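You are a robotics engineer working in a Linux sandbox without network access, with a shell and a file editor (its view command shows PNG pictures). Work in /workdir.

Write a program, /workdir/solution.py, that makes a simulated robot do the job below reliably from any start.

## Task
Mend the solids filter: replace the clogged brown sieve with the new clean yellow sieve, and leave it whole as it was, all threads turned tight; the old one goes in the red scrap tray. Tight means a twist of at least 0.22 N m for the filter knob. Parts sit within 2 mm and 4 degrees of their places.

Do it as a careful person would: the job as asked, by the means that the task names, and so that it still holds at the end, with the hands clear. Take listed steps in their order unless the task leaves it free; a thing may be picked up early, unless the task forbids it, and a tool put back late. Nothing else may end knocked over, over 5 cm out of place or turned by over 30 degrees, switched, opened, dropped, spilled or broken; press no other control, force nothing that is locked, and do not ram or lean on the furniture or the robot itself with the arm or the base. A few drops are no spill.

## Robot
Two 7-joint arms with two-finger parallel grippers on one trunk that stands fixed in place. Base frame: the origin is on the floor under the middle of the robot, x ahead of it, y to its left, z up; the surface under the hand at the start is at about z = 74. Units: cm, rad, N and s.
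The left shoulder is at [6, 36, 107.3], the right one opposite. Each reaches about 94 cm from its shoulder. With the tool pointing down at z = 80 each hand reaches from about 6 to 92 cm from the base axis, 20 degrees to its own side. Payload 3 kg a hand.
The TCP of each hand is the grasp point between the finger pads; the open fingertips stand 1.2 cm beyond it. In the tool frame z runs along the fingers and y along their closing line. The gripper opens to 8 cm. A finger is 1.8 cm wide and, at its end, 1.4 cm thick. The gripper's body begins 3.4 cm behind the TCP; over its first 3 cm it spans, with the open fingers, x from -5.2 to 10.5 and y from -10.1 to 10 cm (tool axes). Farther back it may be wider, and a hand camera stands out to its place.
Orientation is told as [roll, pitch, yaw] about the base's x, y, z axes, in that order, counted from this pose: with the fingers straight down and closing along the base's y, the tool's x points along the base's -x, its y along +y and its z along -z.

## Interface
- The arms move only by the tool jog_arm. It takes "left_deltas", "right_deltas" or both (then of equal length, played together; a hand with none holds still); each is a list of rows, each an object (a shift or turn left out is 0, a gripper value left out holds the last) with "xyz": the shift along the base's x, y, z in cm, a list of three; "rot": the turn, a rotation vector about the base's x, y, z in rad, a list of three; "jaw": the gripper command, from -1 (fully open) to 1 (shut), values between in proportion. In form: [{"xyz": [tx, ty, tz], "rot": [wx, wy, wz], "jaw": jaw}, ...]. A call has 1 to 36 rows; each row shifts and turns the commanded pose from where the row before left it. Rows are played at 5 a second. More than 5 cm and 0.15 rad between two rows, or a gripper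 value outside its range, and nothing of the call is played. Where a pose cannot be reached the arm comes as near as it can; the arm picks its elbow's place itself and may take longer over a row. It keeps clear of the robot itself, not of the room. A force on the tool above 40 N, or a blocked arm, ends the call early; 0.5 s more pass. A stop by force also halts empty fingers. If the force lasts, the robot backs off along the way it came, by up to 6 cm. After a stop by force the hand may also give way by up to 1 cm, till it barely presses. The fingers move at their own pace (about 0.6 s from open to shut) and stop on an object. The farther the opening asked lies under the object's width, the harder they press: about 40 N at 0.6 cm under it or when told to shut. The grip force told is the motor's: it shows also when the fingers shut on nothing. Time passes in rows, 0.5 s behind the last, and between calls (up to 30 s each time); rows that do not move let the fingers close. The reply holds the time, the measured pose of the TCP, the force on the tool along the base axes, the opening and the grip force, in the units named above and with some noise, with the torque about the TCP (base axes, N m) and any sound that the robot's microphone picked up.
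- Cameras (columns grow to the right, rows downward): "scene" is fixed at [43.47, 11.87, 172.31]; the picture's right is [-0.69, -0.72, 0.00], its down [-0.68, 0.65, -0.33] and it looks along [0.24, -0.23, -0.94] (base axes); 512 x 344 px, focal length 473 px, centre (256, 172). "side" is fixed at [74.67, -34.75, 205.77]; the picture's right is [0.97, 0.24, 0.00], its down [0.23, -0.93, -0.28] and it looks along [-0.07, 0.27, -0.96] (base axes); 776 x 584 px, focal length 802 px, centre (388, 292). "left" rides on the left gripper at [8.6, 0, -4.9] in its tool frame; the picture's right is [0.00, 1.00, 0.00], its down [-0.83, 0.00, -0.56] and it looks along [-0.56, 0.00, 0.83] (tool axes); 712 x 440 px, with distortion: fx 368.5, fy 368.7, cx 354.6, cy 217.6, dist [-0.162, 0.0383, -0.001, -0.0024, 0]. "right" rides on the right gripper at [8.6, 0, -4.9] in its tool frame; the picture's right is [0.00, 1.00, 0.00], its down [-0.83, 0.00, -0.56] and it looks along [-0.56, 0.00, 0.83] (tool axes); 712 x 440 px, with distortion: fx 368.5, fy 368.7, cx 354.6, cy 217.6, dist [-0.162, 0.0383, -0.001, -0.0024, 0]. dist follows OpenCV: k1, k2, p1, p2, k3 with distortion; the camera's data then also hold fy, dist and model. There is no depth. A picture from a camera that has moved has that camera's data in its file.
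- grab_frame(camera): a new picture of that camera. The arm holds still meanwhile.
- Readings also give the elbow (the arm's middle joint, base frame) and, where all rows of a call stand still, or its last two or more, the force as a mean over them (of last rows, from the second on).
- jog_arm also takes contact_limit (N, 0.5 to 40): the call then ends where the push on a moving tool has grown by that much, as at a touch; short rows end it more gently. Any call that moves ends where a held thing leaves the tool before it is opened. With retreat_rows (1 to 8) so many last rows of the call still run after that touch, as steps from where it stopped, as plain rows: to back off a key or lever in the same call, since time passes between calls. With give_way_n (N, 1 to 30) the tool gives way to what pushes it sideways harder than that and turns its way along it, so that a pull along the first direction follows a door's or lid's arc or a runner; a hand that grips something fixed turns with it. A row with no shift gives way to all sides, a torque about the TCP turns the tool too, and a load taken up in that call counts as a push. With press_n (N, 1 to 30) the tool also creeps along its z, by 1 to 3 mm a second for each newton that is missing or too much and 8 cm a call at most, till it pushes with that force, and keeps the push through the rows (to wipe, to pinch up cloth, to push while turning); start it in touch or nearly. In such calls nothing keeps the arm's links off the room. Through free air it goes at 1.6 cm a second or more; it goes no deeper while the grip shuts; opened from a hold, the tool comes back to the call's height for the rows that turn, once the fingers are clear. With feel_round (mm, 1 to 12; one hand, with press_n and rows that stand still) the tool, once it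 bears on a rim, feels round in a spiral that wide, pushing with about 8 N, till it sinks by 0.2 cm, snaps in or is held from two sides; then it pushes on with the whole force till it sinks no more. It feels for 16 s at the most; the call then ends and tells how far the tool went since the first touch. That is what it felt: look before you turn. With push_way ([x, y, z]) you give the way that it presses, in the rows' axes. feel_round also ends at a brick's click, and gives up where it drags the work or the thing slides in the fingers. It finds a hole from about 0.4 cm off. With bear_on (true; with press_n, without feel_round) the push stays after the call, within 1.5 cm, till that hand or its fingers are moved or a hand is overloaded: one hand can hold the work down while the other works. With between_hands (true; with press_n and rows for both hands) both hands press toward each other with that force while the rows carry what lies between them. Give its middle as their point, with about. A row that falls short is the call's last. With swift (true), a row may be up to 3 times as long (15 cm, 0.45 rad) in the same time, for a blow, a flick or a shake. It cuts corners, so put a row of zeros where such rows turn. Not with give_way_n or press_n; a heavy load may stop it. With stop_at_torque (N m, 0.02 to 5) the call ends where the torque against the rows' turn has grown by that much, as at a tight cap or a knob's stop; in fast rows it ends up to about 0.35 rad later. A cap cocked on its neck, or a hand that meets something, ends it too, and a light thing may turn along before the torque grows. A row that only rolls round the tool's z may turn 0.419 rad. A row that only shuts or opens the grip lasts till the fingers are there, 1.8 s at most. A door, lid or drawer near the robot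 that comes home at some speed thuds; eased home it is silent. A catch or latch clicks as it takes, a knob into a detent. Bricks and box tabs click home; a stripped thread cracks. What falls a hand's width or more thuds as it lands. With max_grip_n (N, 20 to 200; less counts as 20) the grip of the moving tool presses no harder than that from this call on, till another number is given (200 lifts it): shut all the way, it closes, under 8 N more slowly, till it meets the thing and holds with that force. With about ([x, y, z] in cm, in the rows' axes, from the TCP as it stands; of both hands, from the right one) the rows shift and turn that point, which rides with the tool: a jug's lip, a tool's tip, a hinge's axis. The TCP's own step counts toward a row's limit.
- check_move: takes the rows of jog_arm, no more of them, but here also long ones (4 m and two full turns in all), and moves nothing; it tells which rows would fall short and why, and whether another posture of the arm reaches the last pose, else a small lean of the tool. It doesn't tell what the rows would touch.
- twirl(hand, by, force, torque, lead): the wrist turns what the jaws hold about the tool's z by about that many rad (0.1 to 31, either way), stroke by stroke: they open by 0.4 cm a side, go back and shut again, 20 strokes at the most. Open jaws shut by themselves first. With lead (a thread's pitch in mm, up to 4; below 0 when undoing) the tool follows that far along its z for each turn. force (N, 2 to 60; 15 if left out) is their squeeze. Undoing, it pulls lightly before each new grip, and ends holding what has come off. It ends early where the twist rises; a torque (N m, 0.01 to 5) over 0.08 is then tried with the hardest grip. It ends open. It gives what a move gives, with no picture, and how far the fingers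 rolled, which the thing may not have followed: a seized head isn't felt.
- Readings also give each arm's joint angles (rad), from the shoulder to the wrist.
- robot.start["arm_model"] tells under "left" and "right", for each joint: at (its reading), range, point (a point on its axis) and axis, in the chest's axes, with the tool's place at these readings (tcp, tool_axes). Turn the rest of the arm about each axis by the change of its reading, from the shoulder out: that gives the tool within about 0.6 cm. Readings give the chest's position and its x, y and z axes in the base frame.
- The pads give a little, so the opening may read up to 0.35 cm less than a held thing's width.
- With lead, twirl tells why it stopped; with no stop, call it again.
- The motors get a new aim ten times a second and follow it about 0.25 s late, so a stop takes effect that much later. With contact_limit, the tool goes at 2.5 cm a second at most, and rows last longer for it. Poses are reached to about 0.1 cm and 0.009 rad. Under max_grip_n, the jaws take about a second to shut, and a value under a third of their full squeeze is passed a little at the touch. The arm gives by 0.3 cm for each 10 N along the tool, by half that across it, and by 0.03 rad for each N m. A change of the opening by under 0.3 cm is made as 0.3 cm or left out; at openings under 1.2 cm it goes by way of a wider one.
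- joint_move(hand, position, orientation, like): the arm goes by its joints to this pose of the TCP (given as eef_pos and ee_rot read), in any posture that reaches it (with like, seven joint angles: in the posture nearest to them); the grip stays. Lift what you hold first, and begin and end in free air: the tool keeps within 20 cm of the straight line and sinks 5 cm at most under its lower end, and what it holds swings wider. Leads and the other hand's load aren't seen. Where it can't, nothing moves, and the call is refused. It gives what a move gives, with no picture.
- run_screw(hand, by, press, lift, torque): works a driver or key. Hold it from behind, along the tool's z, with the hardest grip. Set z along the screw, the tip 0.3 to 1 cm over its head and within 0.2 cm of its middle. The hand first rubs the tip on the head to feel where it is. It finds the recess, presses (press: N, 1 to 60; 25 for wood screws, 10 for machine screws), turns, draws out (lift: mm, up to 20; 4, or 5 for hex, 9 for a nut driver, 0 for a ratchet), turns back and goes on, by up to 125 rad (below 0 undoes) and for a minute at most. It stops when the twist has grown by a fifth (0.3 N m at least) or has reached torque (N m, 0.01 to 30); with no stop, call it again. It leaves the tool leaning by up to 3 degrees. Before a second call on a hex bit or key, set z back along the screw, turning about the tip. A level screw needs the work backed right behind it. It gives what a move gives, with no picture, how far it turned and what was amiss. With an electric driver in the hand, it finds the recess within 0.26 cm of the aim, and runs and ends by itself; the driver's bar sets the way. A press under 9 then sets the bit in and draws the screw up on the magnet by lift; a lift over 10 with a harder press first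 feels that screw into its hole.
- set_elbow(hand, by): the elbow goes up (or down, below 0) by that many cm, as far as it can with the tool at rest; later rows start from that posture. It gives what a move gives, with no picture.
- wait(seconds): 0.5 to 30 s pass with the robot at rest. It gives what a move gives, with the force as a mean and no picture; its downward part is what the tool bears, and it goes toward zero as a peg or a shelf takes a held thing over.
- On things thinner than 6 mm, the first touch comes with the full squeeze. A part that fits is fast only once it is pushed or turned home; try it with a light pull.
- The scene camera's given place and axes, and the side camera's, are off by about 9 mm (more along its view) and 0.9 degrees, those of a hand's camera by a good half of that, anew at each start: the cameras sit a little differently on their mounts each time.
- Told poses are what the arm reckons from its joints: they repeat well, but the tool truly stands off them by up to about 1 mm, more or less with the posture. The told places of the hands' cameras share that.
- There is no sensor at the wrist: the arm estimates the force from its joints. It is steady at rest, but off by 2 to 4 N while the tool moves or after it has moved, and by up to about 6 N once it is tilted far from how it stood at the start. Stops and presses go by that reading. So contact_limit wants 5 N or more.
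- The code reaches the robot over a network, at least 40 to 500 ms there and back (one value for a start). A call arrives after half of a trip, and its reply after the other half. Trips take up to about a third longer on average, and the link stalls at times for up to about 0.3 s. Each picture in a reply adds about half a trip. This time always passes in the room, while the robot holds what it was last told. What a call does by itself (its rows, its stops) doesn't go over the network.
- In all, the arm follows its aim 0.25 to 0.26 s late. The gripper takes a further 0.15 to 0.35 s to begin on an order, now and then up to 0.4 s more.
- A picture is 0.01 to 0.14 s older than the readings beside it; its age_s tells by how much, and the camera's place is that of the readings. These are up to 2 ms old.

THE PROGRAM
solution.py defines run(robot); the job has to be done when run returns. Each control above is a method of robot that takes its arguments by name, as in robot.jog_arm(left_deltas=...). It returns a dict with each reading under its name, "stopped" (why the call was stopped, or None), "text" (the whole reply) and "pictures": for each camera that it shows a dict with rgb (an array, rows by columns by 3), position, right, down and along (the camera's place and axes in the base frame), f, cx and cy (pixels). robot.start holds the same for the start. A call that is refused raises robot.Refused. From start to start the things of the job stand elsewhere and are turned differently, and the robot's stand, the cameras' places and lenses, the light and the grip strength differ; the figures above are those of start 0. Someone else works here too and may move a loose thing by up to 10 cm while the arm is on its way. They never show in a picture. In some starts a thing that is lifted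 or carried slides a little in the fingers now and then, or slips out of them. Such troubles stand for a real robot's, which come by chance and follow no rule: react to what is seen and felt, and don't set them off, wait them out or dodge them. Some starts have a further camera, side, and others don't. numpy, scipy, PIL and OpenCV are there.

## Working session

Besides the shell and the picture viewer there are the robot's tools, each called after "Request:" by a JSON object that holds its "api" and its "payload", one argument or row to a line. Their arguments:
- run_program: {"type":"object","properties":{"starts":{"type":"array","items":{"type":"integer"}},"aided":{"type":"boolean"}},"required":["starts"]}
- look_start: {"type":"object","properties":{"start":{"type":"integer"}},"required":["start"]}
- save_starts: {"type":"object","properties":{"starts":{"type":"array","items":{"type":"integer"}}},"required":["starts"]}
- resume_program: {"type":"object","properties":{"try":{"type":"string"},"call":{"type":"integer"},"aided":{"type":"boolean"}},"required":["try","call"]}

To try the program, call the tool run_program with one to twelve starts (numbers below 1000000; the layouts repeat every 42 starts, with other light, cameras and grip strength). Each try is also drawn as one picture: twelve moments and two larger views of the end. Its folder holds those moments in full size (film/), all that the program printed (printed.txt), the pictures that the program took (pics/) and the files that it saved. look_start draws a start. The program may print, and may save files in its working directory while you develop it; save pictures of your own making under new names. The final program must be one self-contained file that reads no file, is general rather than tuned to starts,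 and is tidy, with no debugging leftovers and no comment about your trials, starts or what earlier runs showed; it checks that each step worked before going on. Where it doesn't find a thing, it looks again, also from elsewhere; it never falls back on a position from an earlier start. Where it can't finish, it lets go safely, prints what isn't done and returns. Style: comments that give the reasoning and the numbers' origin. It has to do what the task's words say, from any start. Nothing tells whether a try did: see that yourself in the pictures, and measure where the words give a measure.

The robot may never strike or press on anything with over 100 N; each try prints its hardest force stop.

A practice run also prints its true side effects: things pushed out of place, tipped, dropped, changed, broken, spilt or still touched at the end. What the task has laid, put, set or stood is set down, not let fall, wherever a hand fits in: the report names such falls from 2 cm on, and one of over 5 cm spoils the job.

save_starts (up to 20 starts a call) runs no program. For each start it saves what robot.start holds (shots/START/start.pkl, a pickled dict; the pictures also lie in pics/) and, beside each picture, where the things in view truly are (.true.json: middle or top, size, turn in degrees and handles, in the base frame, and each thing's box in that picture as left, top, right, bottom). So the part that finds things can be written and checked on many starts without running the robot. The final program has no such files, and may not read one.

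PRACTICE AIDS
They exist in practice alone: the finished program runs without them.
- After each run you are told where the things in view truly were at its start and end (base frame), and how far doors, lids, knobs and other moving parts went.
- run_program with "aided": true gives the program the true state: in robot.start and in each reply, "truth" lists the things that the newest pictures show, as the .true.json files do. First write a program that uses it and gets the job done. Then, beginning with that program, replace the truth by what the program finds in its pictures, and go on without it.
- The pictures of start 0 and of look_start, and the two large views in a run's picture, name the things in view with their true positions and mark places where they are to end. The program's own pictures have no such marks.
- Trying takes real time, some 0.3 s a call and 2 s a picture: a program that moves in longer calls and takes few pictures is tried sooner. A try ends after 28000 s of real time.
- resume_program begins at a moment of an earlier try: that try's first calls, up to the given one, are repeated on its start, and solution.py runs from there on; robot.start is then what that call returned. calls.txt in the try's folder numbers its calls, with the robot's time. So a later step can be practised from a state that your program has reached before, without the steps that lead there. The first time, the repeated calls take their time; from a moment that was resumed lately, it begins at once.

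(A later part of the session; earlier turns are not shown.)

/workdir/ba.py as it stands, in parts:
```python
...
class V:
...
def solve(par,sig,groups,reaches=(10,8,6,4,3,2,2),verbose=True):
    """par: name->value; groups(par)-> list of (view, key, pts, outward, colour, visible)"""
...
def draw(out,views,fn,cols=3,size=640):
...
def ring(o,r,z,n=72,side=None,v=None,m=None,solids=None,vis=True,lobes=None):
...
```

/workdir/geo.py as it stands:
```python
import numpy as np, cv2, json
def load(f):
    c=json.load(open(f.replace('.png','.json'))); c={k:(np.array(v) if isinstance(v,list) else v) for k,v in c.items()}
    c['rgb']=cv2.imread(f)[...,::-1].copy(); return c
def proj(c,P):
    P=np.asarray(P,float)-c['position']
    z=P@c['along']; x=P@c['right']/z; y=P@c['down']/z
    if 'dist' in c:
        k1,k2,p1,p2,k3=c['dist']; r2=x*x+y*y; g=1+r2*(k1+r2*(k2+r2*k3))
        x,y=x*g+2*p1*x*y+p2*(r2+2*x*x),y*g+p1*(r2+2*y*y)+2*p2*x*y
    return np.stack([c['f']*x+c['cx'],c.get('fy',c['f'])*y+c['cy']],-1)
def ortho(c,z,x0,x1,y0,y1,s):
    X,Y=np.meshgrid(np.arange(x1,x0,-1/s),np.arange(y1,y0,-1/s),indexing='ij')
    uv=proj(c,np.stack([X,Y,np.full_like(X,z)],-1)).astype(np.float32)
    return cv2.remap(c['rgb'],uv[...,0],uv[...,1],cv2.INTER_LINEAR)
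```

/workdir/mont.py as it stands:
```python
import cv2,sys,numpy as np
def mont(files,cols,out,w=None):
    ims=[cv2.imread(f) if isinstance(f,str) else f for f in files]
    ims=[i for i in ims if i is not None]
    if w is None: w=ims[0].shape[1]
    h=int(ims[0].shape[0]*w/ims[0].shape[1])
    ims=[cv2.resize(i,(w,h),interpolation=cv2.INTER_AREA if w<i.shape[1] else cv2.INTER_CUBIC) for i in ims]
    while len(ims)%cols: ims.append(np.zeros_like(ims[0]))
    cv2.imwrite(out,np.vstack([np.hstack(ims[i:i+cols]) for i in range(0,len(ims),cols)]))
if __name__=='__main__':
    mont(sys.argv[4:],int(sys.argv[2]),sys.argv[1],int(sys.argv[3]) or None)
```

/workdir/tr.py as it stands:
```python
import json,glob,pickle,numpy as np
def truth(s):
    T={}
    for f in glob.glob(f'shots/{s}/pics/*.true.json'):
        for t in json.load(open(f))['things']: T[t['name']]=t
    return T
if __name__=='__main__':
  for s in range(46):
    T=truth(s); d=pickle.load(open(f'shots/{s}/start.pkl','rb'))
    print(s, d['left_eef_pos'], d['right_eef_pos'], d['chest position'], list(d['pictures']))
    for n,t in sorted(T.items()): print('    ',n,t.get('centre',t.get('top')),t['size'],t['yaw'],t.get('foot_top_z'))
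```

View /workdir/v/a.png

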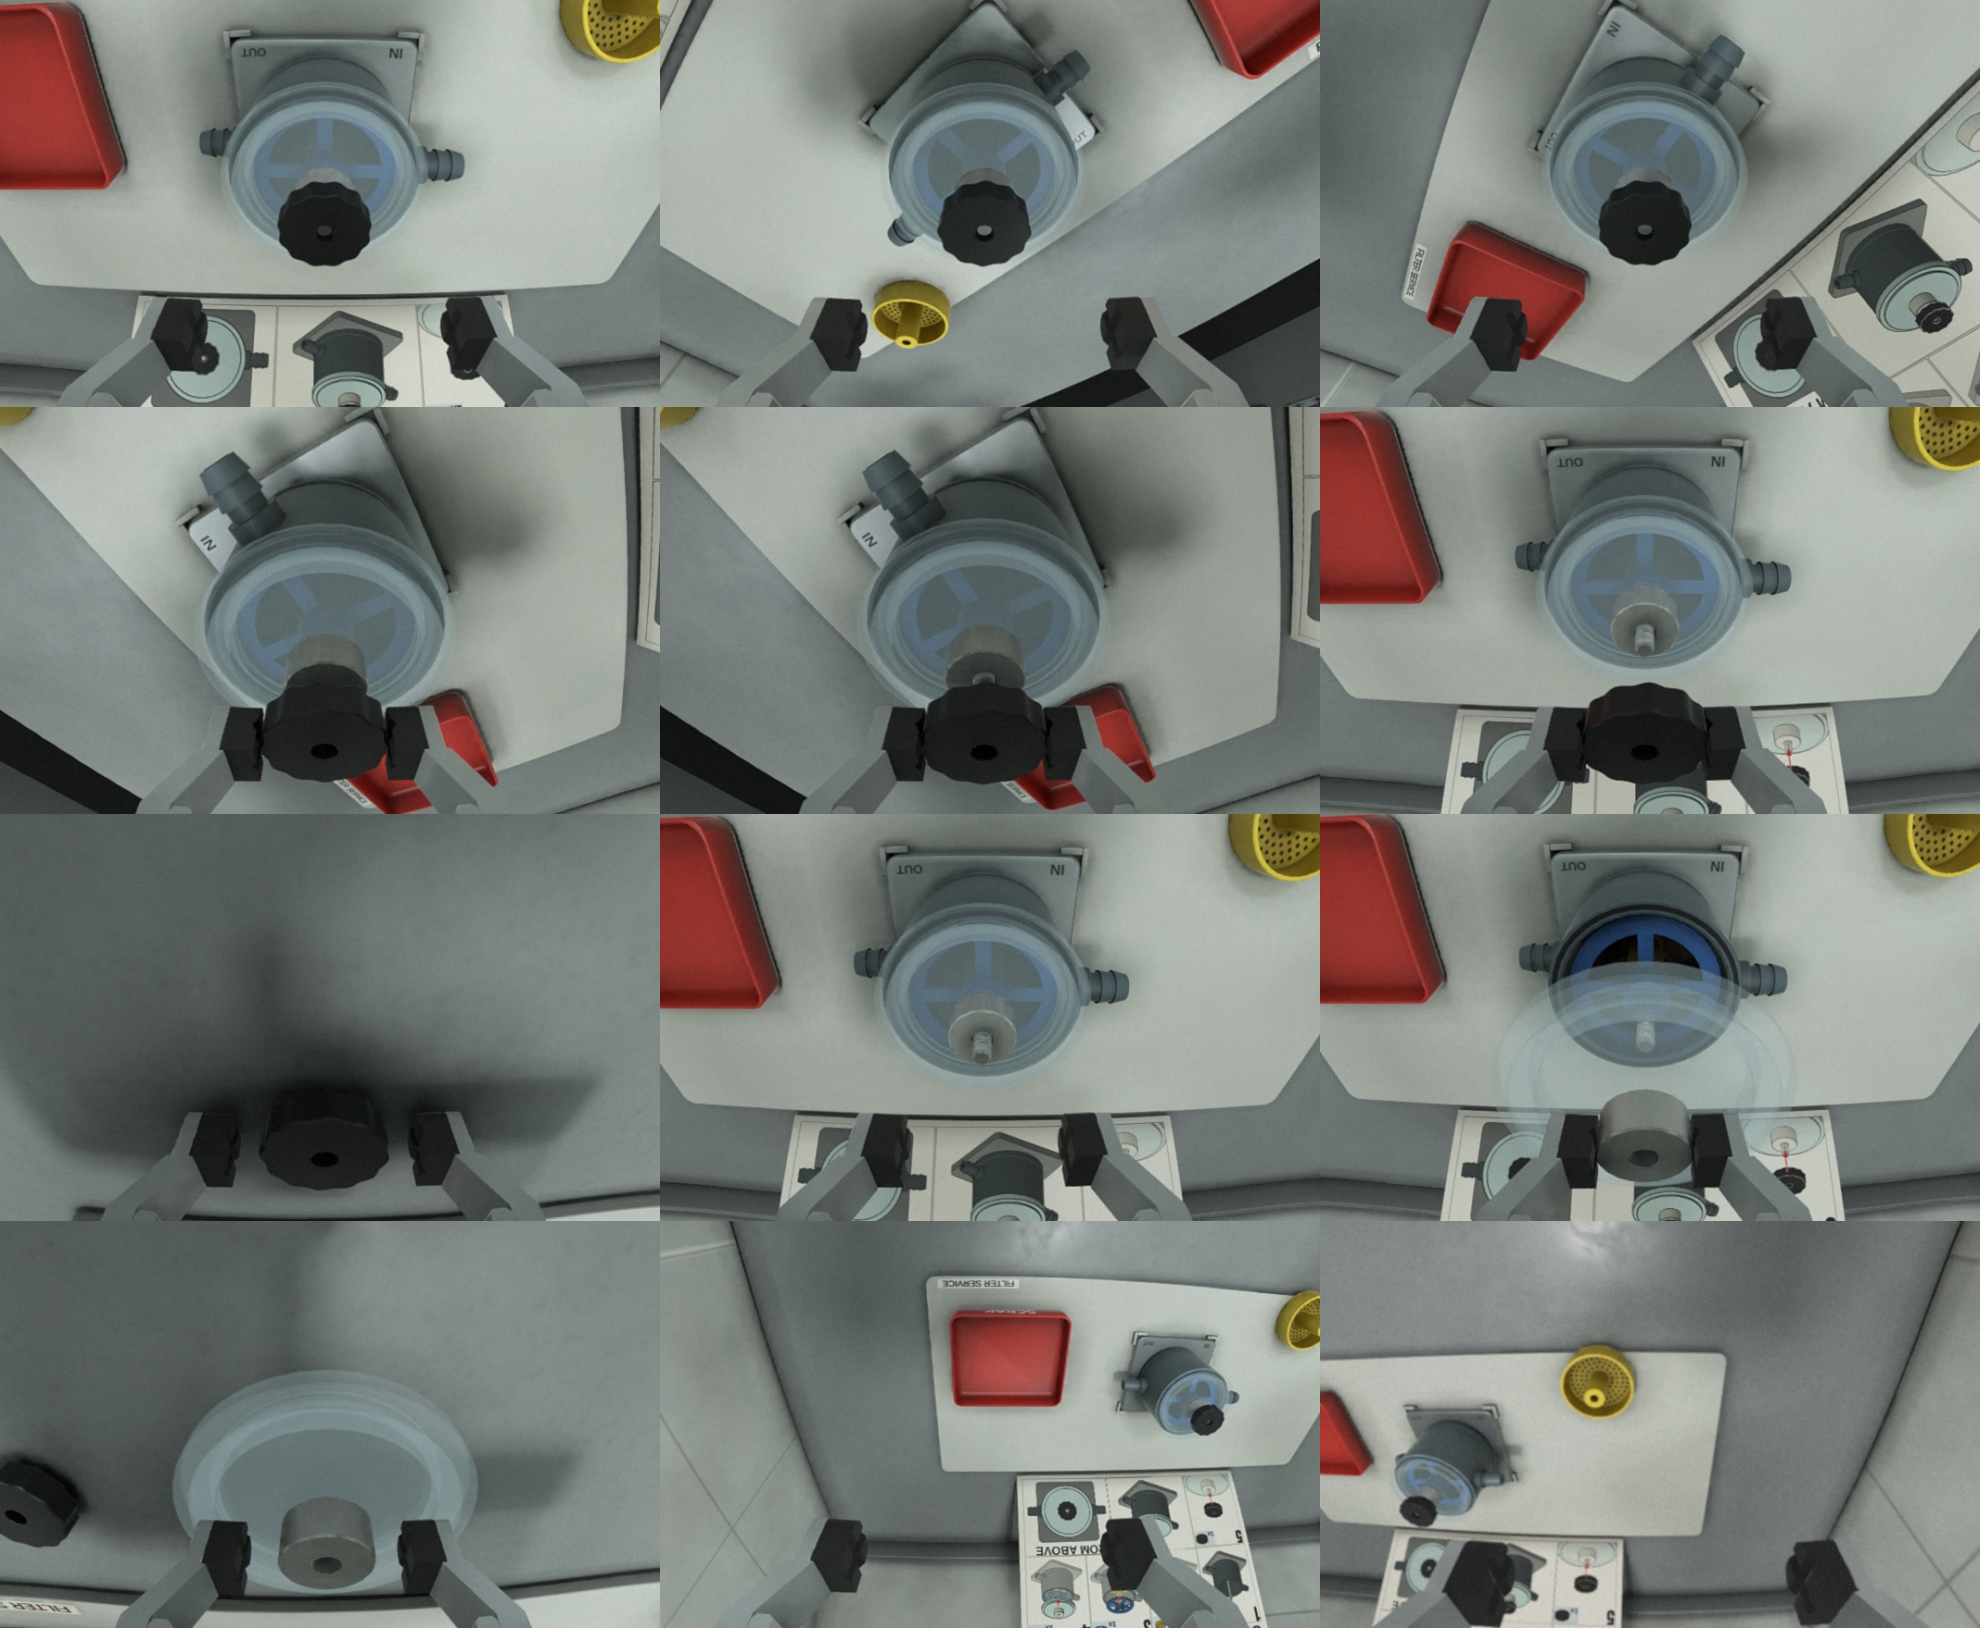

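```bash
cd /workdir && cat runs/007_start0/pics/003_right.json; echo; python3 - <<'E'
import pickle,numpy as np
from tr import truth
d=pickle.load(open('shots/0/start.pkl','rb'))
print(d.keys())
for h in ('left','right'):
    print(h, d['arm_model'][h])
S=set()
for s in range(46):
    for n,t in truth(s).items():
        if n not in('clean yellow sieve',): S.add((n,tuple(t['size']),t['yaw'],tuple(t.get('foot_top_z',()))))
for x in sorted(S): print(x)
for s in range(42):
    T=truth(s); f=T['solids filter bowl']['centre']; n=T.get('clean yellow sieve',{}).get('centre'); d=pickle.load(open(f'shots/{s}/start.pkl','rb'))
    print(s,f[:2],n and np.round(np.array(n[:2])-f[:2],1),d['left_eef_pos'],d['right_eef_pos'],d['left_ee_rot'],d['right_ee_rot'])
E
```

```text
{"position": [59.35, -1.61, 97.97], "right": [-0.003, 1.0, -0.0005], "down": [0.8277, 0.0027, 0.5611], "along": [0.5611, 0.0013, -0.8277], "f": 368.5, "cx": 354.6, "cy": 217.6, "fy": 368.7, "dist": [-0.162, 0.0383, -0.001, -0.0024, 0], "model": "radial", "age_s": 0.107}
dict_keys(['stopped', 'text', 'clock', 'left_eef_pos', 'left_ee_rot', 'left_ft_force', 'left_wrist_torque', 'left_grip_width', 'left_grasp_force', 'left_joint angles', 'left_elbow', 'right_eef_pos', 'right_ee_rot', 'right_ft_force', 'right_wrist_torque', 'right_grip_width', 'right_grasp_force', 'right_joint angles', 'right_elbow', 'chest position', 'chest axes', 'pictures', 'arm_model'])
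left {'at': [0.11711, -0.29514, 0.15516, 2.42025, 0.05306, 1.01386, 0.23736], 'range': [[-2.86234, 2.86234], [-1.72788, 1.72788], [-2.86234, 2.86234], [0.10472, 3.03687], [-2.86234, 2.86234], [-0.57596, 3.12414], [-3.64774, 2.07694]], 'point': [[6.0, 36.0, 0.0], [6.0, 36.0, 0.0], [-3.13, 37.07, 30.23], [4.47, 34.9, 32.6], [40.28, 25.78, 19.3], [40.28, 25.78, 19.3], [48.83, 23.71, 8.6]], 'axis': [[0.0, 0.0, -1.0], [0.1168, 0.9932, 0.0], [0.2889, -0.034, -0.9568], [0.2622, 0.964, 0.0449], [-0.825, 0.1998, 0.5286], [0.2353, 0.9719, -0.0001], [0.0001, 0.0001, 1.0]], 'slides': [False, False, False, False, False, False, False], 'tcp': [48.83, 23.7, -1.4], 'tool_axes': [[-1.0, 0.0001, 0.0001], [0.0001, 1.0, -0.0001], [-0.0001, -0.0001, -1.0]]}
right {'at': [0.08936, -0.15551, 0.06074, 2.1026, 0.01012, 1.19555, 0.14469], 'range': [[-2.86234, 2.86234], [-1.72788, 1.72788], [-2.86234, 2.86234], [0.10472, 3.03687], [-2.86234, 2.86234], [-0.57596, 3.12414], [-3.64774, 2.07694]], 'point': [[6.0, -36.0, 0.0], [6.0, -36.0, 0.0], [1.12, -36.44, 31.22], [9.18, -35.21, 32.49], [47.5, -29.51, 26.05], [47.5, -29.51, 26.05], [56.2, -28.24, 15.34]], 'axis': [[0.0, 0.0, 1.0], [-0.0892, 0.996, 0.0], [-0.1543, -0.0138, 0.9879], [-0.1487, 0.9888, -0.0094], [0.9201, 0.1349, -0.3677], [-0.1451, 0.9894, 0.0], [-0.0012, -0.0002, -1.0]], 'slides': [False, False, False, False, False, False, False], 'tcp': [56.18, -28.24, 5.34], 'tool_axes': [[-1.0, -0.001, 0.0012], [-0.001, 1.0, -0.0002], [-0.0012, -0.0002, -1.0]]}
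('blue baffle', (8.2, 8.2, 1.8), -90.0, (82.2, 84.0))
('clear filter lid', (10.4, 10.4, 3.3), -90.0, (82.9, 86.2))
('clogged brown sieve', (8.0, 8.0, 4.8), -90.0, (77.4, 82.2))
('filter knob', (4.0, 4.0, 1.6), -90.0, (86.2, 87.8))
('filter scrap', (13.8, 11.8), -90.0, ())
('leaflet', (42.0, 19.3, 26.5), -90.0, (74.0, 100.5))
('red scrap tray', (15.0, 13.0, 3.0), -90.0, (75.0, 78.0))
('solids filter bowl', (15.8, 12.0, 12.5), -90.0, (75.0, 87.5))
('work board', (68.0, 32.0, 1.7), -90.0, (74.0, 75.7))
0 [68.1, -1.5] [-9.9 19.6] [48.83, 23.71, 105.89] [56.18, -28.24, 112.64] [0.0, 0.0, 0.0] [0.0, 0.002, 0.002]
1 [63.1, -1.5] [-10.2  16.2] [61.01, 29.53, 107.15] [49.71, -24.51, 111.79] [0.0, 0.0, 0.0] [0.0, 0.0, 0.0]
2 [78.1, -1.5] [-2.4 31.7] [50.99, 16.75, 112.3] [59.06, -19.13, 104.74] [0.0, 0.0, 0.0] [0.0, 0.0, 0.0]Traceback (most recent call last):
  File "<stdin>", line 13, in <module>
KeyError: 'solids filter bowl'
```

```bash
cd /workdir && python3 mont.py v/a.png 6 330 $(for s in $(seq 0 23); do echo shots/$s/pics/000_left.png shots/$s/pics/000_right.png; done)
```

```text
(no output)
```

View /workdir/v/a.png

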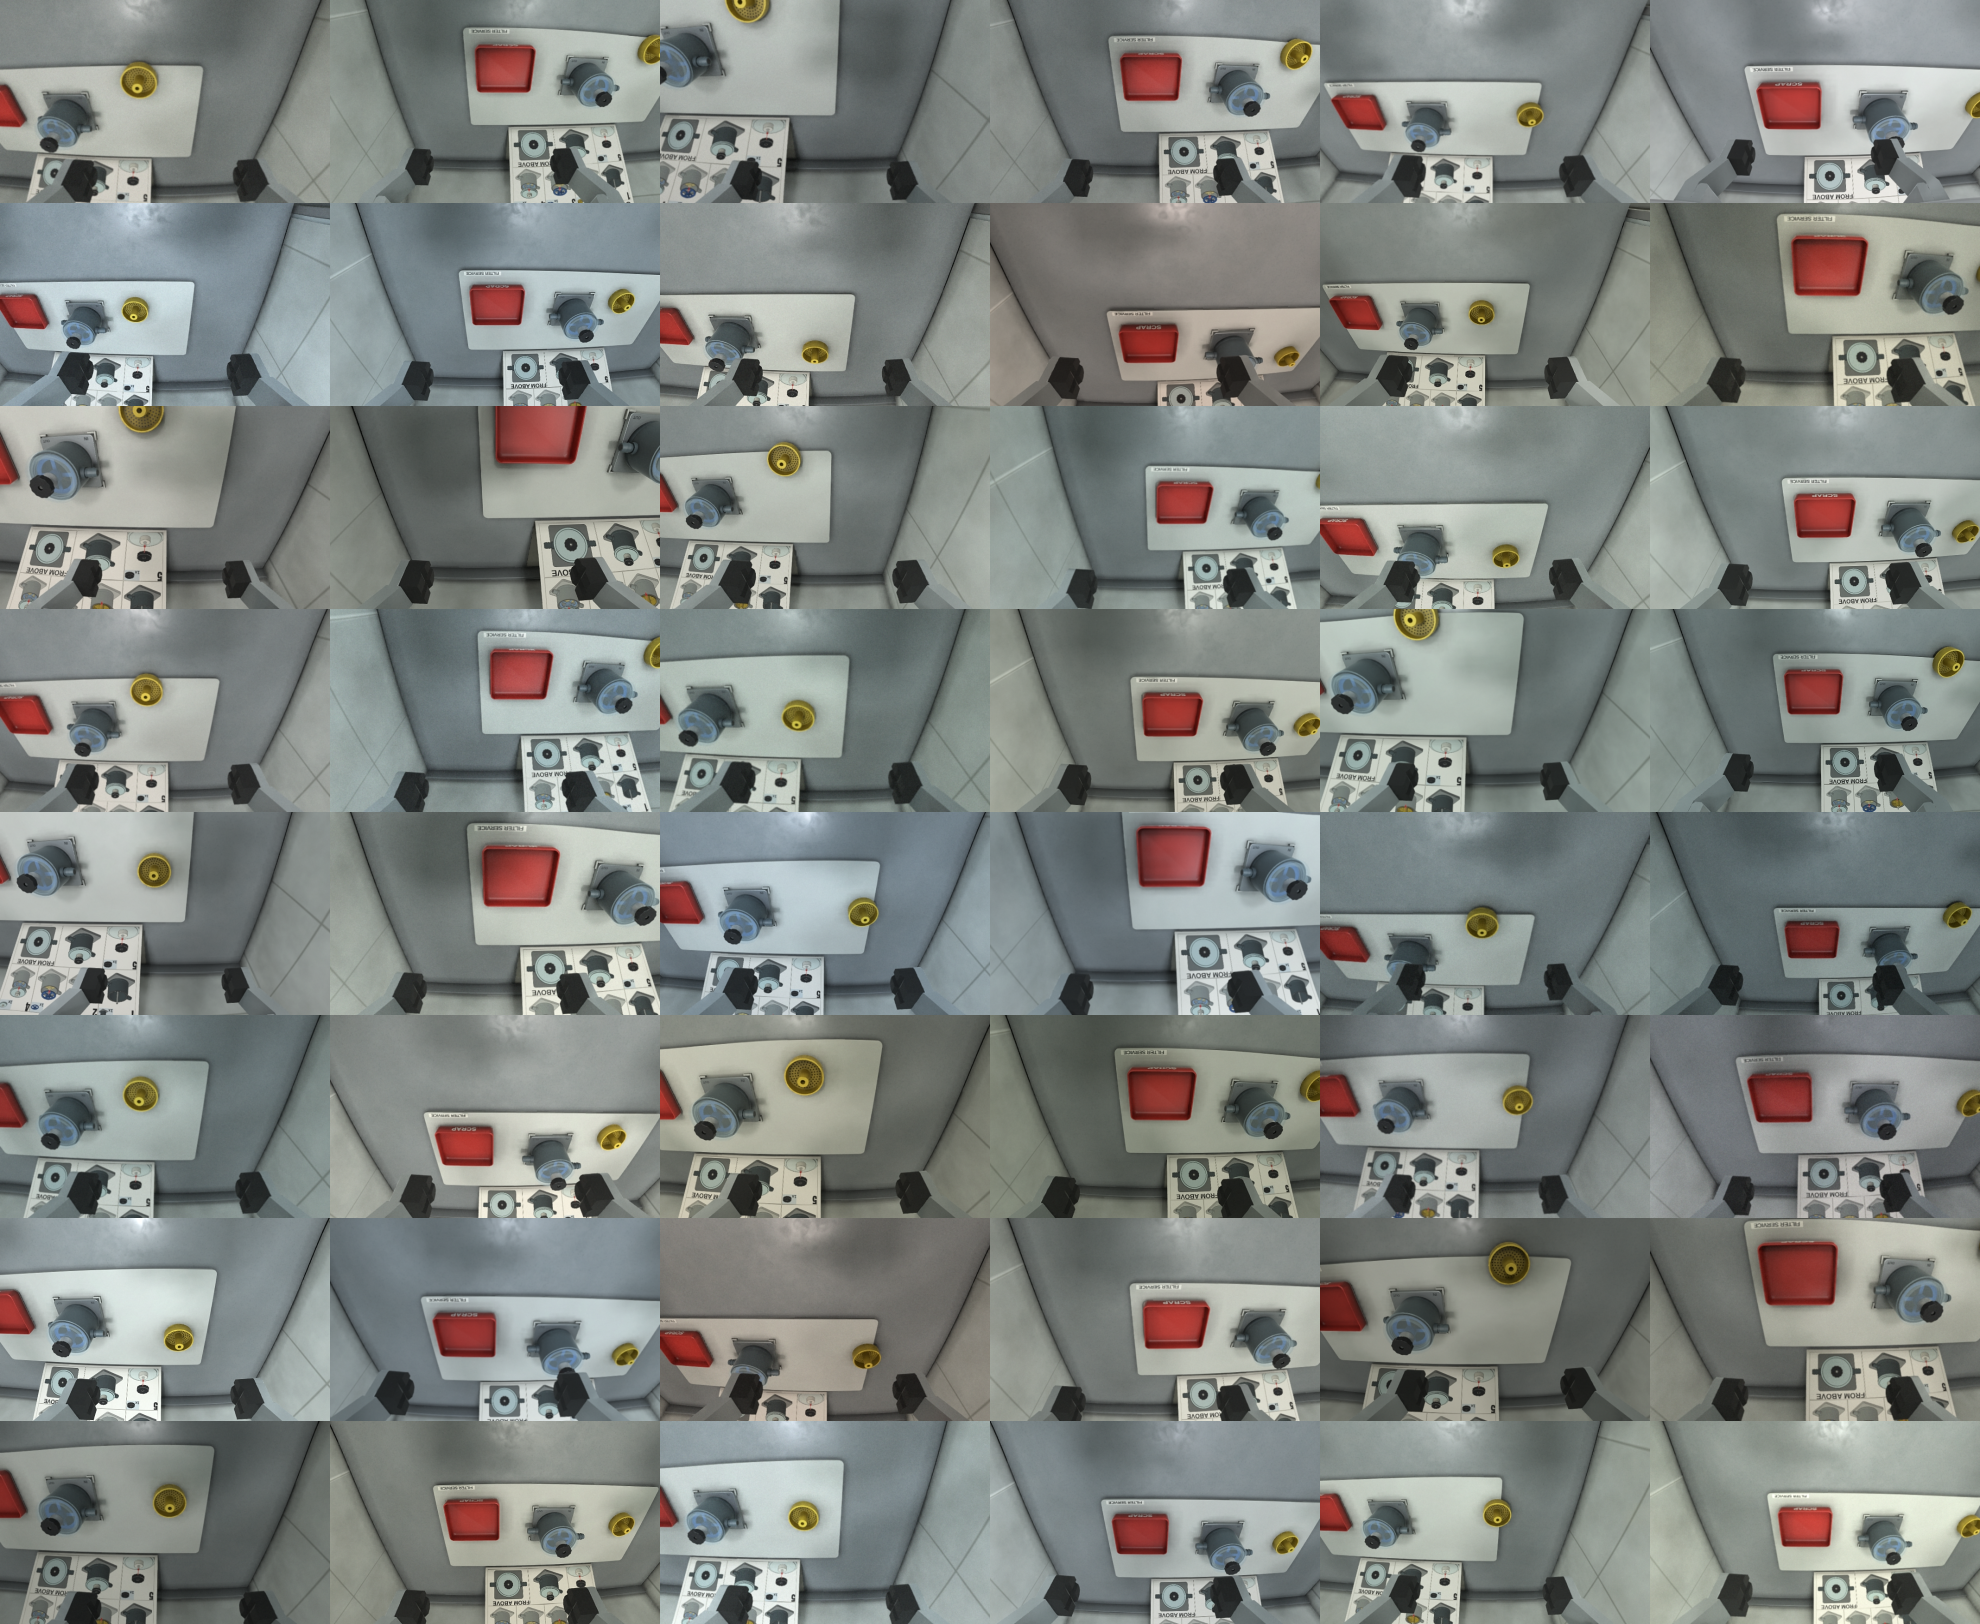

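```bash
cd /workdir && python3 - <<'E'
import cv2,json,glob
from mont import mont
L=json.load(open('runs/009_start0/log.json')); fs=sorted(glob.glob('runs/009_start0/pics/*_right.png'))[-len(L):]
print([(i,l['tag'],f[-13:]) for i,(l,f) in enumerate(zip(L,fs))])
a=cv2.imread('runs/007_start0/pics/003_right.png')[20:310,200:520]
b=cv2.imread('runs/007_start0/pics/084_right.png')[20:310,200:520]
mont([a,b],2,'v/a.png',960)
mont([fs[i] for i in (22,23,24,25,28,29)],3,'v/b.png',660)
E
```

```text
[(0, 'bowl', '133_right.png'), (1, 'bowl', '136_right.png'), (2, 'bowl', '140_right.png'), (3, 'bowl', '144_right.png'), (4, 'bowl', '147_right.png'), (5, 'bowl', '151_right.png'), (6, 'new', '157_right.png'), (7, 'new', '161_right.png'), (8, 'new', '164_right.png'), (9, 'new', '169_right.png'), (10, 'baffle', '174_right.png'), (11, 'baffle', '177_right.png'), (12, 'baffle', '181_right.png'), (13, 'baffle', '185_right.png'), (14, 'lid', '191_right.png'), (15, 'lid', '194_right.png'), (16, 'lid', '197_right.png'), (17, 'lid', '202_right.png'), (18, 'knob', '207_right.png'), (19, 'knob', '210_right.png'), (20, 'knob', '214_right.png'), (21, 'knob', '218_right.png'), (22, 'oldgrip', '227_right.png'), (23, 'oldheld', '231_right.png'), (24, 'oldheld', '236_right.png'), (25, 'tray', '241_right.png'), (26, 'new', '247_right.png'), (27, 'new', '250_right.png'), (28, 'newheld', '254_right.png'), (29, 'newheld', '257_right.png')]
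```

View /workdir/v/a.png

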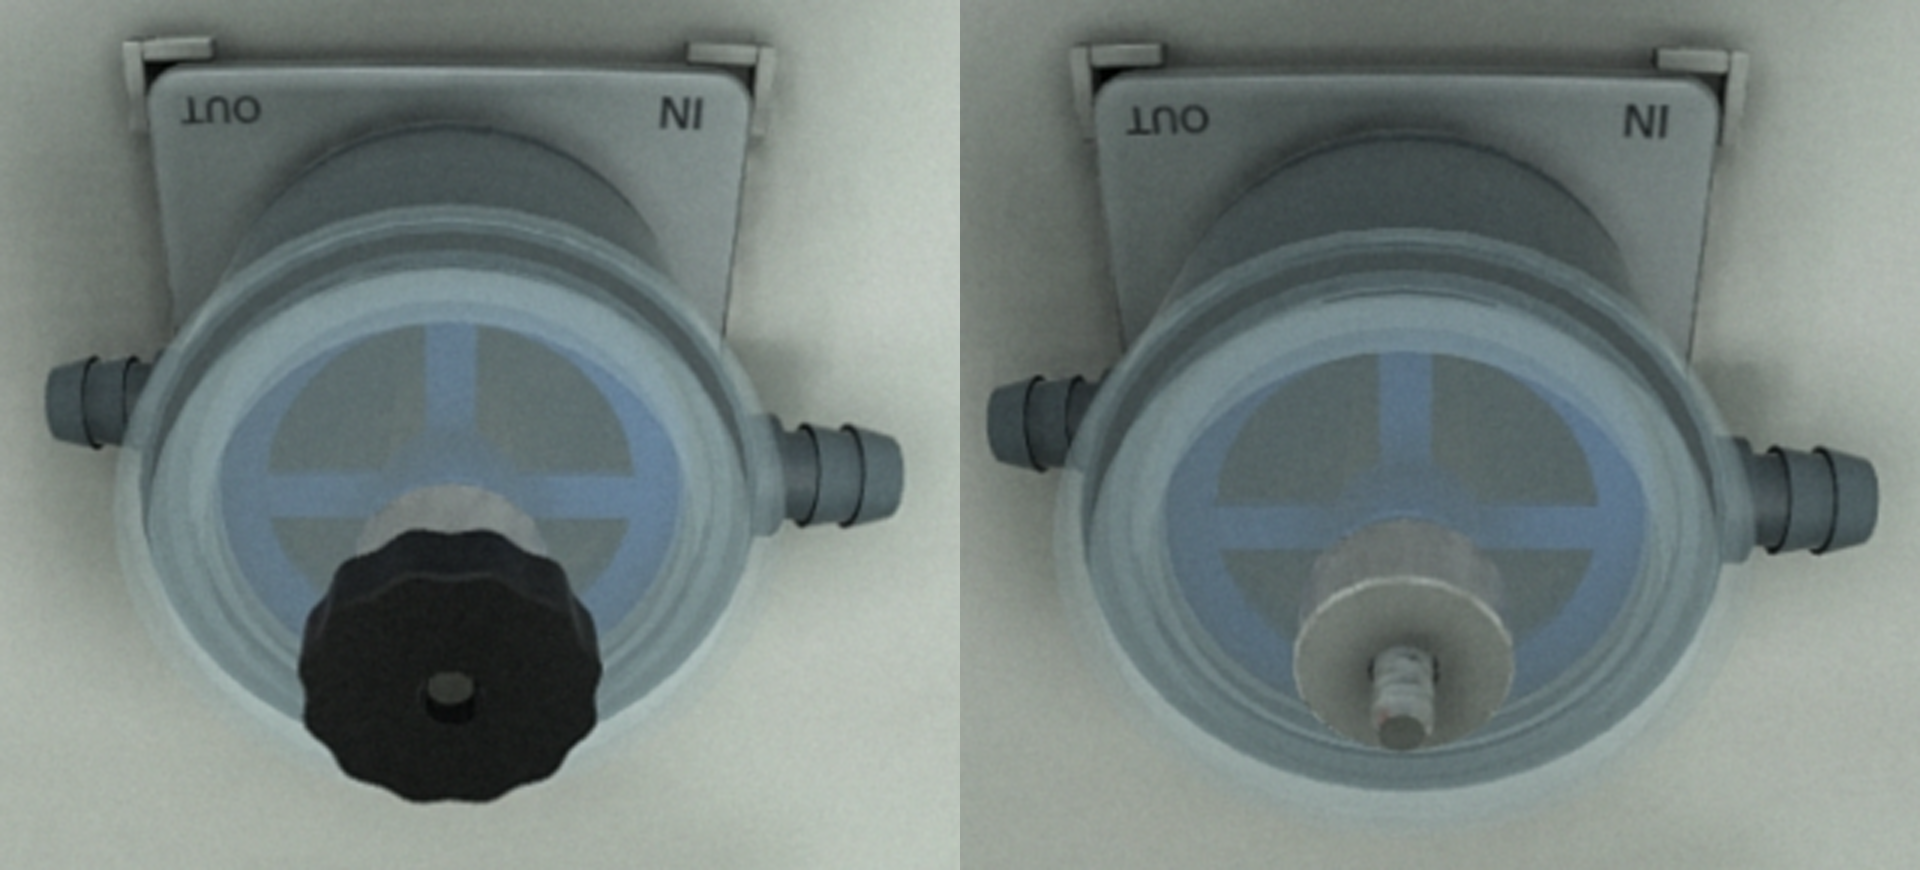

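View /workdir/v/b.png

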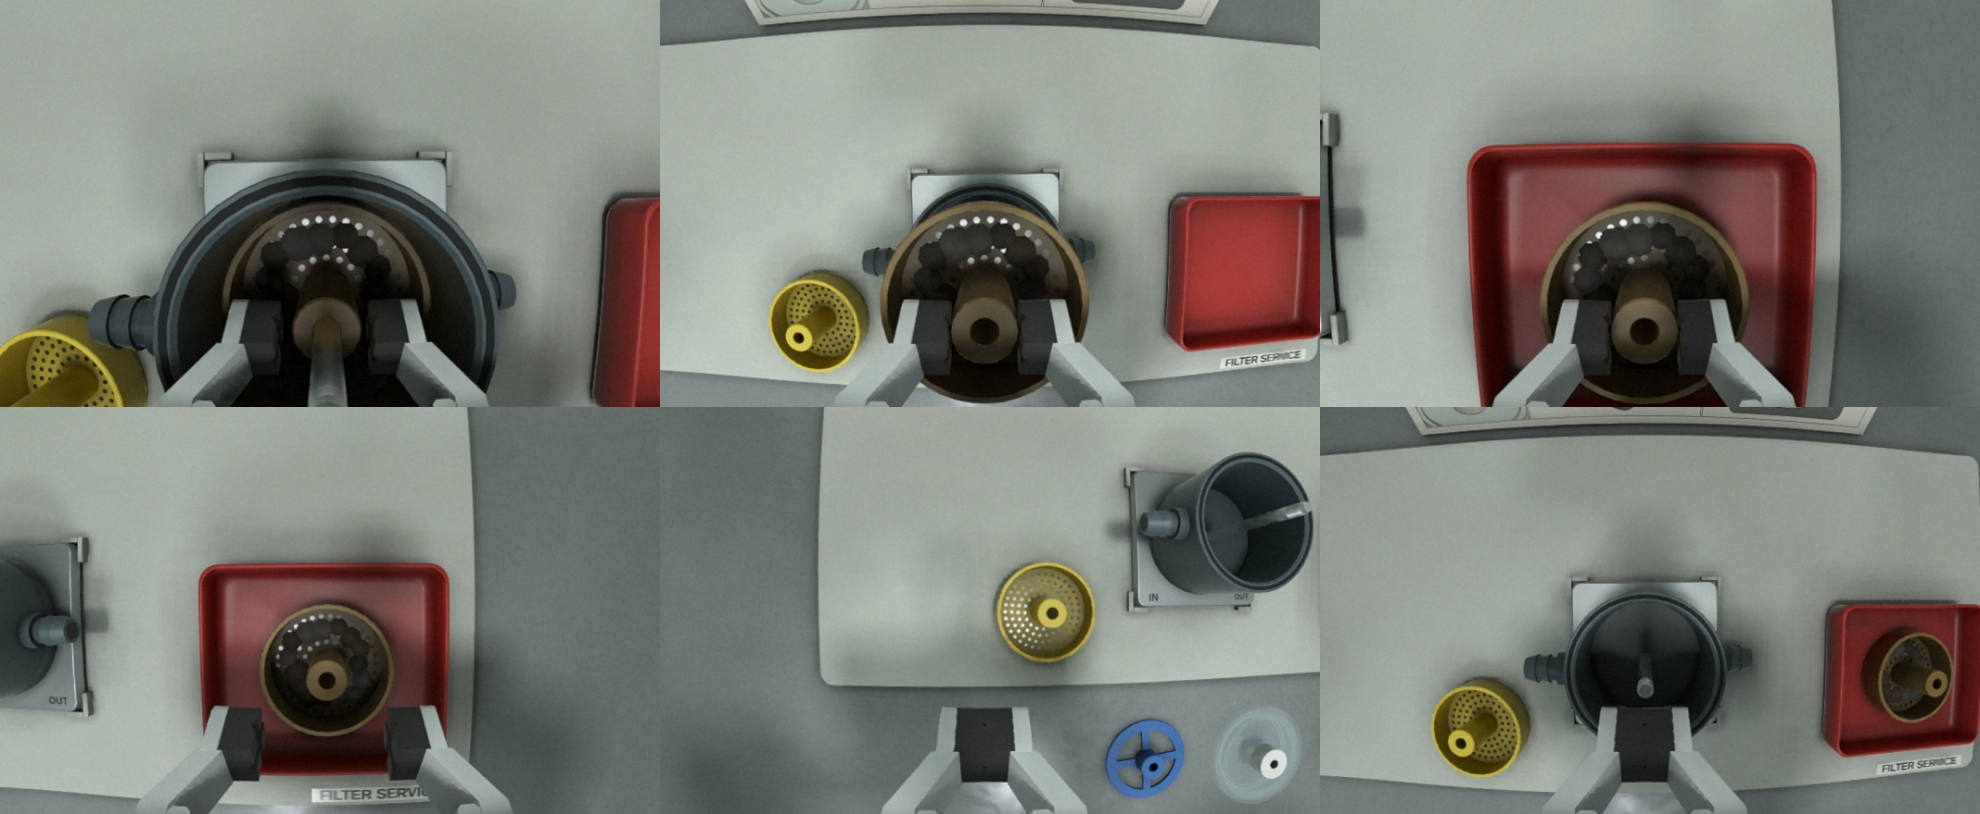

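```bash
cd /workdir && cat > t9.py <<'E'
from ba import *
import pickle
P=pickle.load(open('geo0.pkl','rb')); LUM=np.ones(3)/3; BLU=np.array([-1,0,1.])
mm=lambda p:np.array([p['m%d'%i] for i in range(6)])
VS=[V(f'runs/007_start0/pics/{n:03d}_right.png') for n in (3,6,8,10,13)]
def g(p,vis):
    m=mm(p); o=np.array([p['cx'],p['cy'],p['cz']]); G=[]
    S=[(0.5,1.85,11.85,12.77),(0,1.45,9.8,11.2),(4.35,4.6,1,8.35)]
    for v in VS:
        kw=dict(v=v,m=m,solids=S,vis=vis); lb=(12,p['k_a'],p['c_ph'])
        Q,t,ok=ring(o,p['k_r'],p['c_kt'],side='far',lobes=lb,n=96,**kw); G.append((v,'k_top',Q,t,-LUM,ok))
        Q,t,ok=ring(o,p['k_r'],p['c_kb'],side='near',lobes=lb,n=96,**kw); G.append((v,'k_foot',Q,t,-LUM,ok))
        Q,t,ok=ring(o,p['c_ro'],8.4,side='far',**kw); G.append((v,'rim',Q,t,-LUM,ok))
        Q,t,ok=ring(o,p['c_lr'],p['c_lz'],side='near',**kw); G.append((v,'lid',Q,t,LUM,ok))
        Q,t,ok=ring(o,p['c_br'],p['c_bz'],**kw); G.append((v,'baf',Q,t,-BLU,ok))
        Q,t,ok=ring(o,p['c_fr'],p['c_fz'],side='near',**kw); G.append((v,'foot',Q,t,-LUM,ok))
        Q,t,ok=ring(o,1.48,p['c_hz'],side='near',n=36,**kw); G.append((v,'boss',Q,t,-BLU,ok))
    return G
P.update(cx=68.1,cy=-1.5,cz=75,c_ph=0,c_kt=12.8,c_kb=11.8,c_ro=5,c_lr=5.2,c_lz=8.5,c_br=3.1,c_bz=7.3,c_fr=4.7,c_fz=1,c_hz=9.75)
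s=dict(cx=.3,cy=.3,c_ph=.3)
P,out=solve(P,s,g,reaches=(6,4,3),verbose=False)
s.update({k:.2 for k in P if k.startswith('c_')}); s.update(k_r=.1,k_a=.05)
P,out=solve(P,s,g,reaches=(6,4,3,3,2,2)); print({k:round(float(P[k]),3) for k in s}); print(mm(P), P['z'])
draw(out,VS[:3],'v/m1.png',3,660)
E
python3 t9.py
```

```text
   baf 267 w 0.42 str 8 mad 0.26
   boss 82 w 0.48 str 10 mad 0.29
   foot 115 w 0.35 str 6 mad 0.48
   k_foot 208 w 1.00 str 47 mad 0.16
   k_top 272 w 1.00 str 86 mad 0.17
   lid 113 w 0.88 str 18 mad 0.27
   rim 189 w 0.90 str 23 mad 0.27
{'cx': 68.063, 'cy': -1.485, 'c_ph': 0.263, 'c_kt': 12.709, 'c_kb': 11.738, 'c_ro': 4.986, 'c_lr': 5.161, 'c_lz': 8.437, 'c_br': 3.088, 'c_bz': 7.495, 'c_fr': 4.909, 'c_fz': 1.124, 'c_hz': 9.732, 'k_r': 1.93, 'k_a': 0.048}
[ 0.588 -0.001 -0.919 -0.004  0.013  0.001] 83.31955792454887
```

View /workdir/v/m1.png

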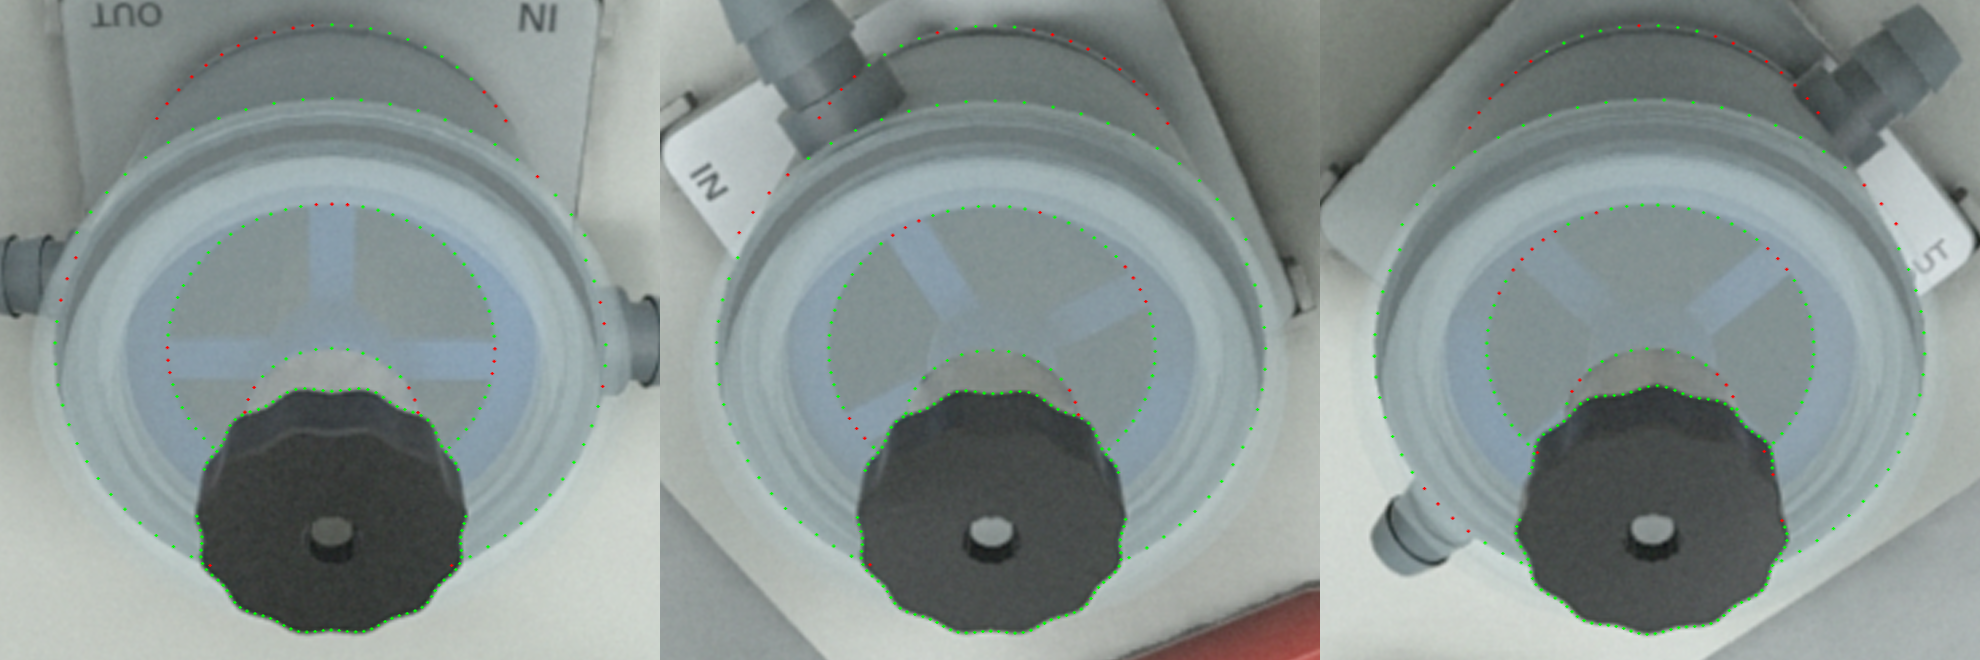

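```bash
cd /workdir && python3 -c "
import pickle
P=pickle.load(open('geo0.pkl','rb')); print({k:round(float(v),3) for k,v in P.items()})"; cat runs/009_start0/printed.txt | head -30; python3 - <<'E'
import json,numpy as np,glob
from scipy.spatial.transform import Rotation as Rot
L=json.load(open('runs/009_start0/log.json'))
for l in L:
    R=Rot.from_euler('xyz',l['rot']).as_matrix()@np.diag([-1.,1,-1]); print(l['tag'],np.round(np.array(l['cam'])-l['pos']-R@[8.6,0,-4.9],3),l['rot'])
E
```

```text
{'m0': 0.588, 'm1': -0.001, 'm2': -0.919, 'm3': -0.004, 'm4': 0.013, 'm5': 0.001, 'x': 68.05, 'y': -1.499, 'z': 83.32, 'hx': 0.021, 'hy': -0.001, 'ro': 5.023, 'r1': 4.799, 'r2': 4.551, 'ri': 4.284, 'dz': 0.147, 'hr': 1.087, 'hz': 82.135, 'nx': 61.649, 'ny': 12.66, 'nz': 74.931, 'n_ro': 3.989, 'n_ri': 3.67, 'n_h': 2.617, 'n_rh': 1.088, 'n_rb': 0.429, 'n_rf': 3.976, 'n_zf': 0.142, 'bx': 47.102, 'by': 2.055, 'bz': 73.969, 'b_ro': 4.079, 'b_ri': 3.079, 'b_h': 0.283, 'b_rh': 1.184, 'b_rb': 0.435, 'b_zf': 0.221, 'lx': 46.881, 'ly': -9.957, 'lz': 73.996, 'l_ro': 5.163, 'l_rf': 5.159, 'l_h': 1.503, 'l_zf': 0.666, 'l_rh': 1.474, 'l_rb': 0.44, 'l_zb': 1.85, 'kx': 47.124, 'ky': -21.898, 'kz': 73.96, 'k_ph': -0.624, 'k_r': 1.93, 'k_a': 0.048, 'k_zb': 0.587, 'k_rb': 0.41}
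down t 268.6 pos [67.85, -1.44, 82.56] rot [-0.005, 0.578, 3.133] F [-0.6, 0.3, -1.5] T [-0.05, -0.23, 0.04] w 2.81 0.0 stop None
gripped t 271.6 pos [67.85, -1.46, 82.56] rot [-0.005, 0.578, 3.133] F [-1.0, 0.3, -1.3] T [-0.03, -0.22, 0.03] w 2.13 27.4 stop None
lifted t 276.7 pos [67.91, -1.47, 93.56] rot [-0.005, 0.578, 3.131] F [0.2, 1.8, -2.7] T [-0.19, -0.16, -0.13] w 2.13 27.2 stop None
   truth clogged brown sieve [68.1, -1.5, 90.8] -89.0 0
   truth solids filter bowl [68.1, -1.5, 81.2] -90.0 0
put t 285.1 pos [65.46, -25.09, 80.57] rot [-0.005, 0.578, 3.133] F [-0.2, 3.4, -1.5] T [-0.14, -0.14, -0.24] w 2.13 27.0 stop stopped in row 8 (right hand): the force on the tool changed by as much as was asked; the commanded pose now lies on the row's line, as far along as the tool got
   truth clogged brown sieve [65.7, -25.1, 77.8] -89.0 0
gripped t 301.4 pos [58.07, 17.57, 94.54] rot [-0.005, 0.578, 3.133] F [-0.4, 0.0, 0.7] T [-0.04, -0.23, -0.05] w 0.0 16.9 stop None
   truth clean yellow sieve [61.7, 12.6, 77.4] -154.0 0
   truth clean yellow sieve [61.7, 12.6, 77.4] -154.0 0
   truth solids filter bowl [68.1, -1.5, 81.2] -90.0 0
 t 307.9 pos [67.97, -1.5, 93.97] rot [-0.005, 0.578, 3.133] F [0.8, 3.0, -2.8] T [-0.29, -0.11, -0.02] w 0.0 17.1 stop None
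bowl [-0.185 -0.073  0.109] [0.002, -0.001, 0.002]
bowl [-0.155 -0.16   0.099] [0.002, -0.001, 0.0]
bowl [-0.145 -0.129  0.075] [0.0, -0.354, -0.003]
bowl [-0.167 -0.12   0.097] [0.007, -0.002, 1.499]
bowl [-0.146 -0.115  0.086] [0.0, -0.003, 3.098]
bowl [-0.17  -0.09   0.116] [0.0, 0.576, 3.102]
new [-0.155 -0.127  0.12 ] [0.0, 0.007, 0.005]
new [-0.156 -0.08   0.097] [0.002, 0.281, 0.0]
new [-0.183 -0.099  0.11 ] [-0.004, -0.251, -0.002]
new [-0.165 -0.067  0.106] [0.002, -0.003, 2.604]
baffle [-0.15  -0.115  0.087] [0.003, -0.002, 0.0]
baffle [-0.129 -0.095  0.126] [-0.004, 0.502, -0.003]
baffle [-0.182 -0.081  0.07 ] [0.002, -0.302, 0.002]
baffle [-0.174 -0.111  0.121] [0.01, -0.007, 2.6]
lid [-0.135 -0.094  0.114] [-0.005, 0.003, 0.0]
lid [-0.164 -0.104  0.112] [0.0, 0.499, 0.005]
lid [-0.172 -0.089  0.13 ] [0.004, -0.302, -0.003]
lid [-0.161 -0.079  0.113] [0.009, 0.002, 2.604]
knob [-0.176 -0.09   0.106] [0.0, -0.003, 0.007]
knob [-0.156 -0.1    0.086] [-0.005, 0.504, -0.005]
knob [-0.162 -0.116  0.1  ] [0.003, -0.302, 0.003]
knob [-0.159 -0.103  0.13 ] [0.005, -0.007, 2.595]
oldgrip [-0.136 -0.087  0.117] [-0.005, 0.578, 3.133]
oldheld [-0.146 -0.117  0.137] [-0.005, 0.578, 3.133]
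oldheld [-0.155 -0.118  0.107] [-0.005, 0.578, 3.131]
tray [-0.156 -0.107  0.087] [-0.005, 0.578, 3.133]
new [-0.146 -0.117  0.097] [-0.005, 0.578, 3.133]
new [-0.136 -0.107  0.107] [-0.005, 0.578, 3.133]
newheld [-0.136 -0.097  0.117] [-0.005, 0.578, 3.133]
newheld [-0.166 -0.107  0.087] [-0.005, 0.578, 3.133]
```

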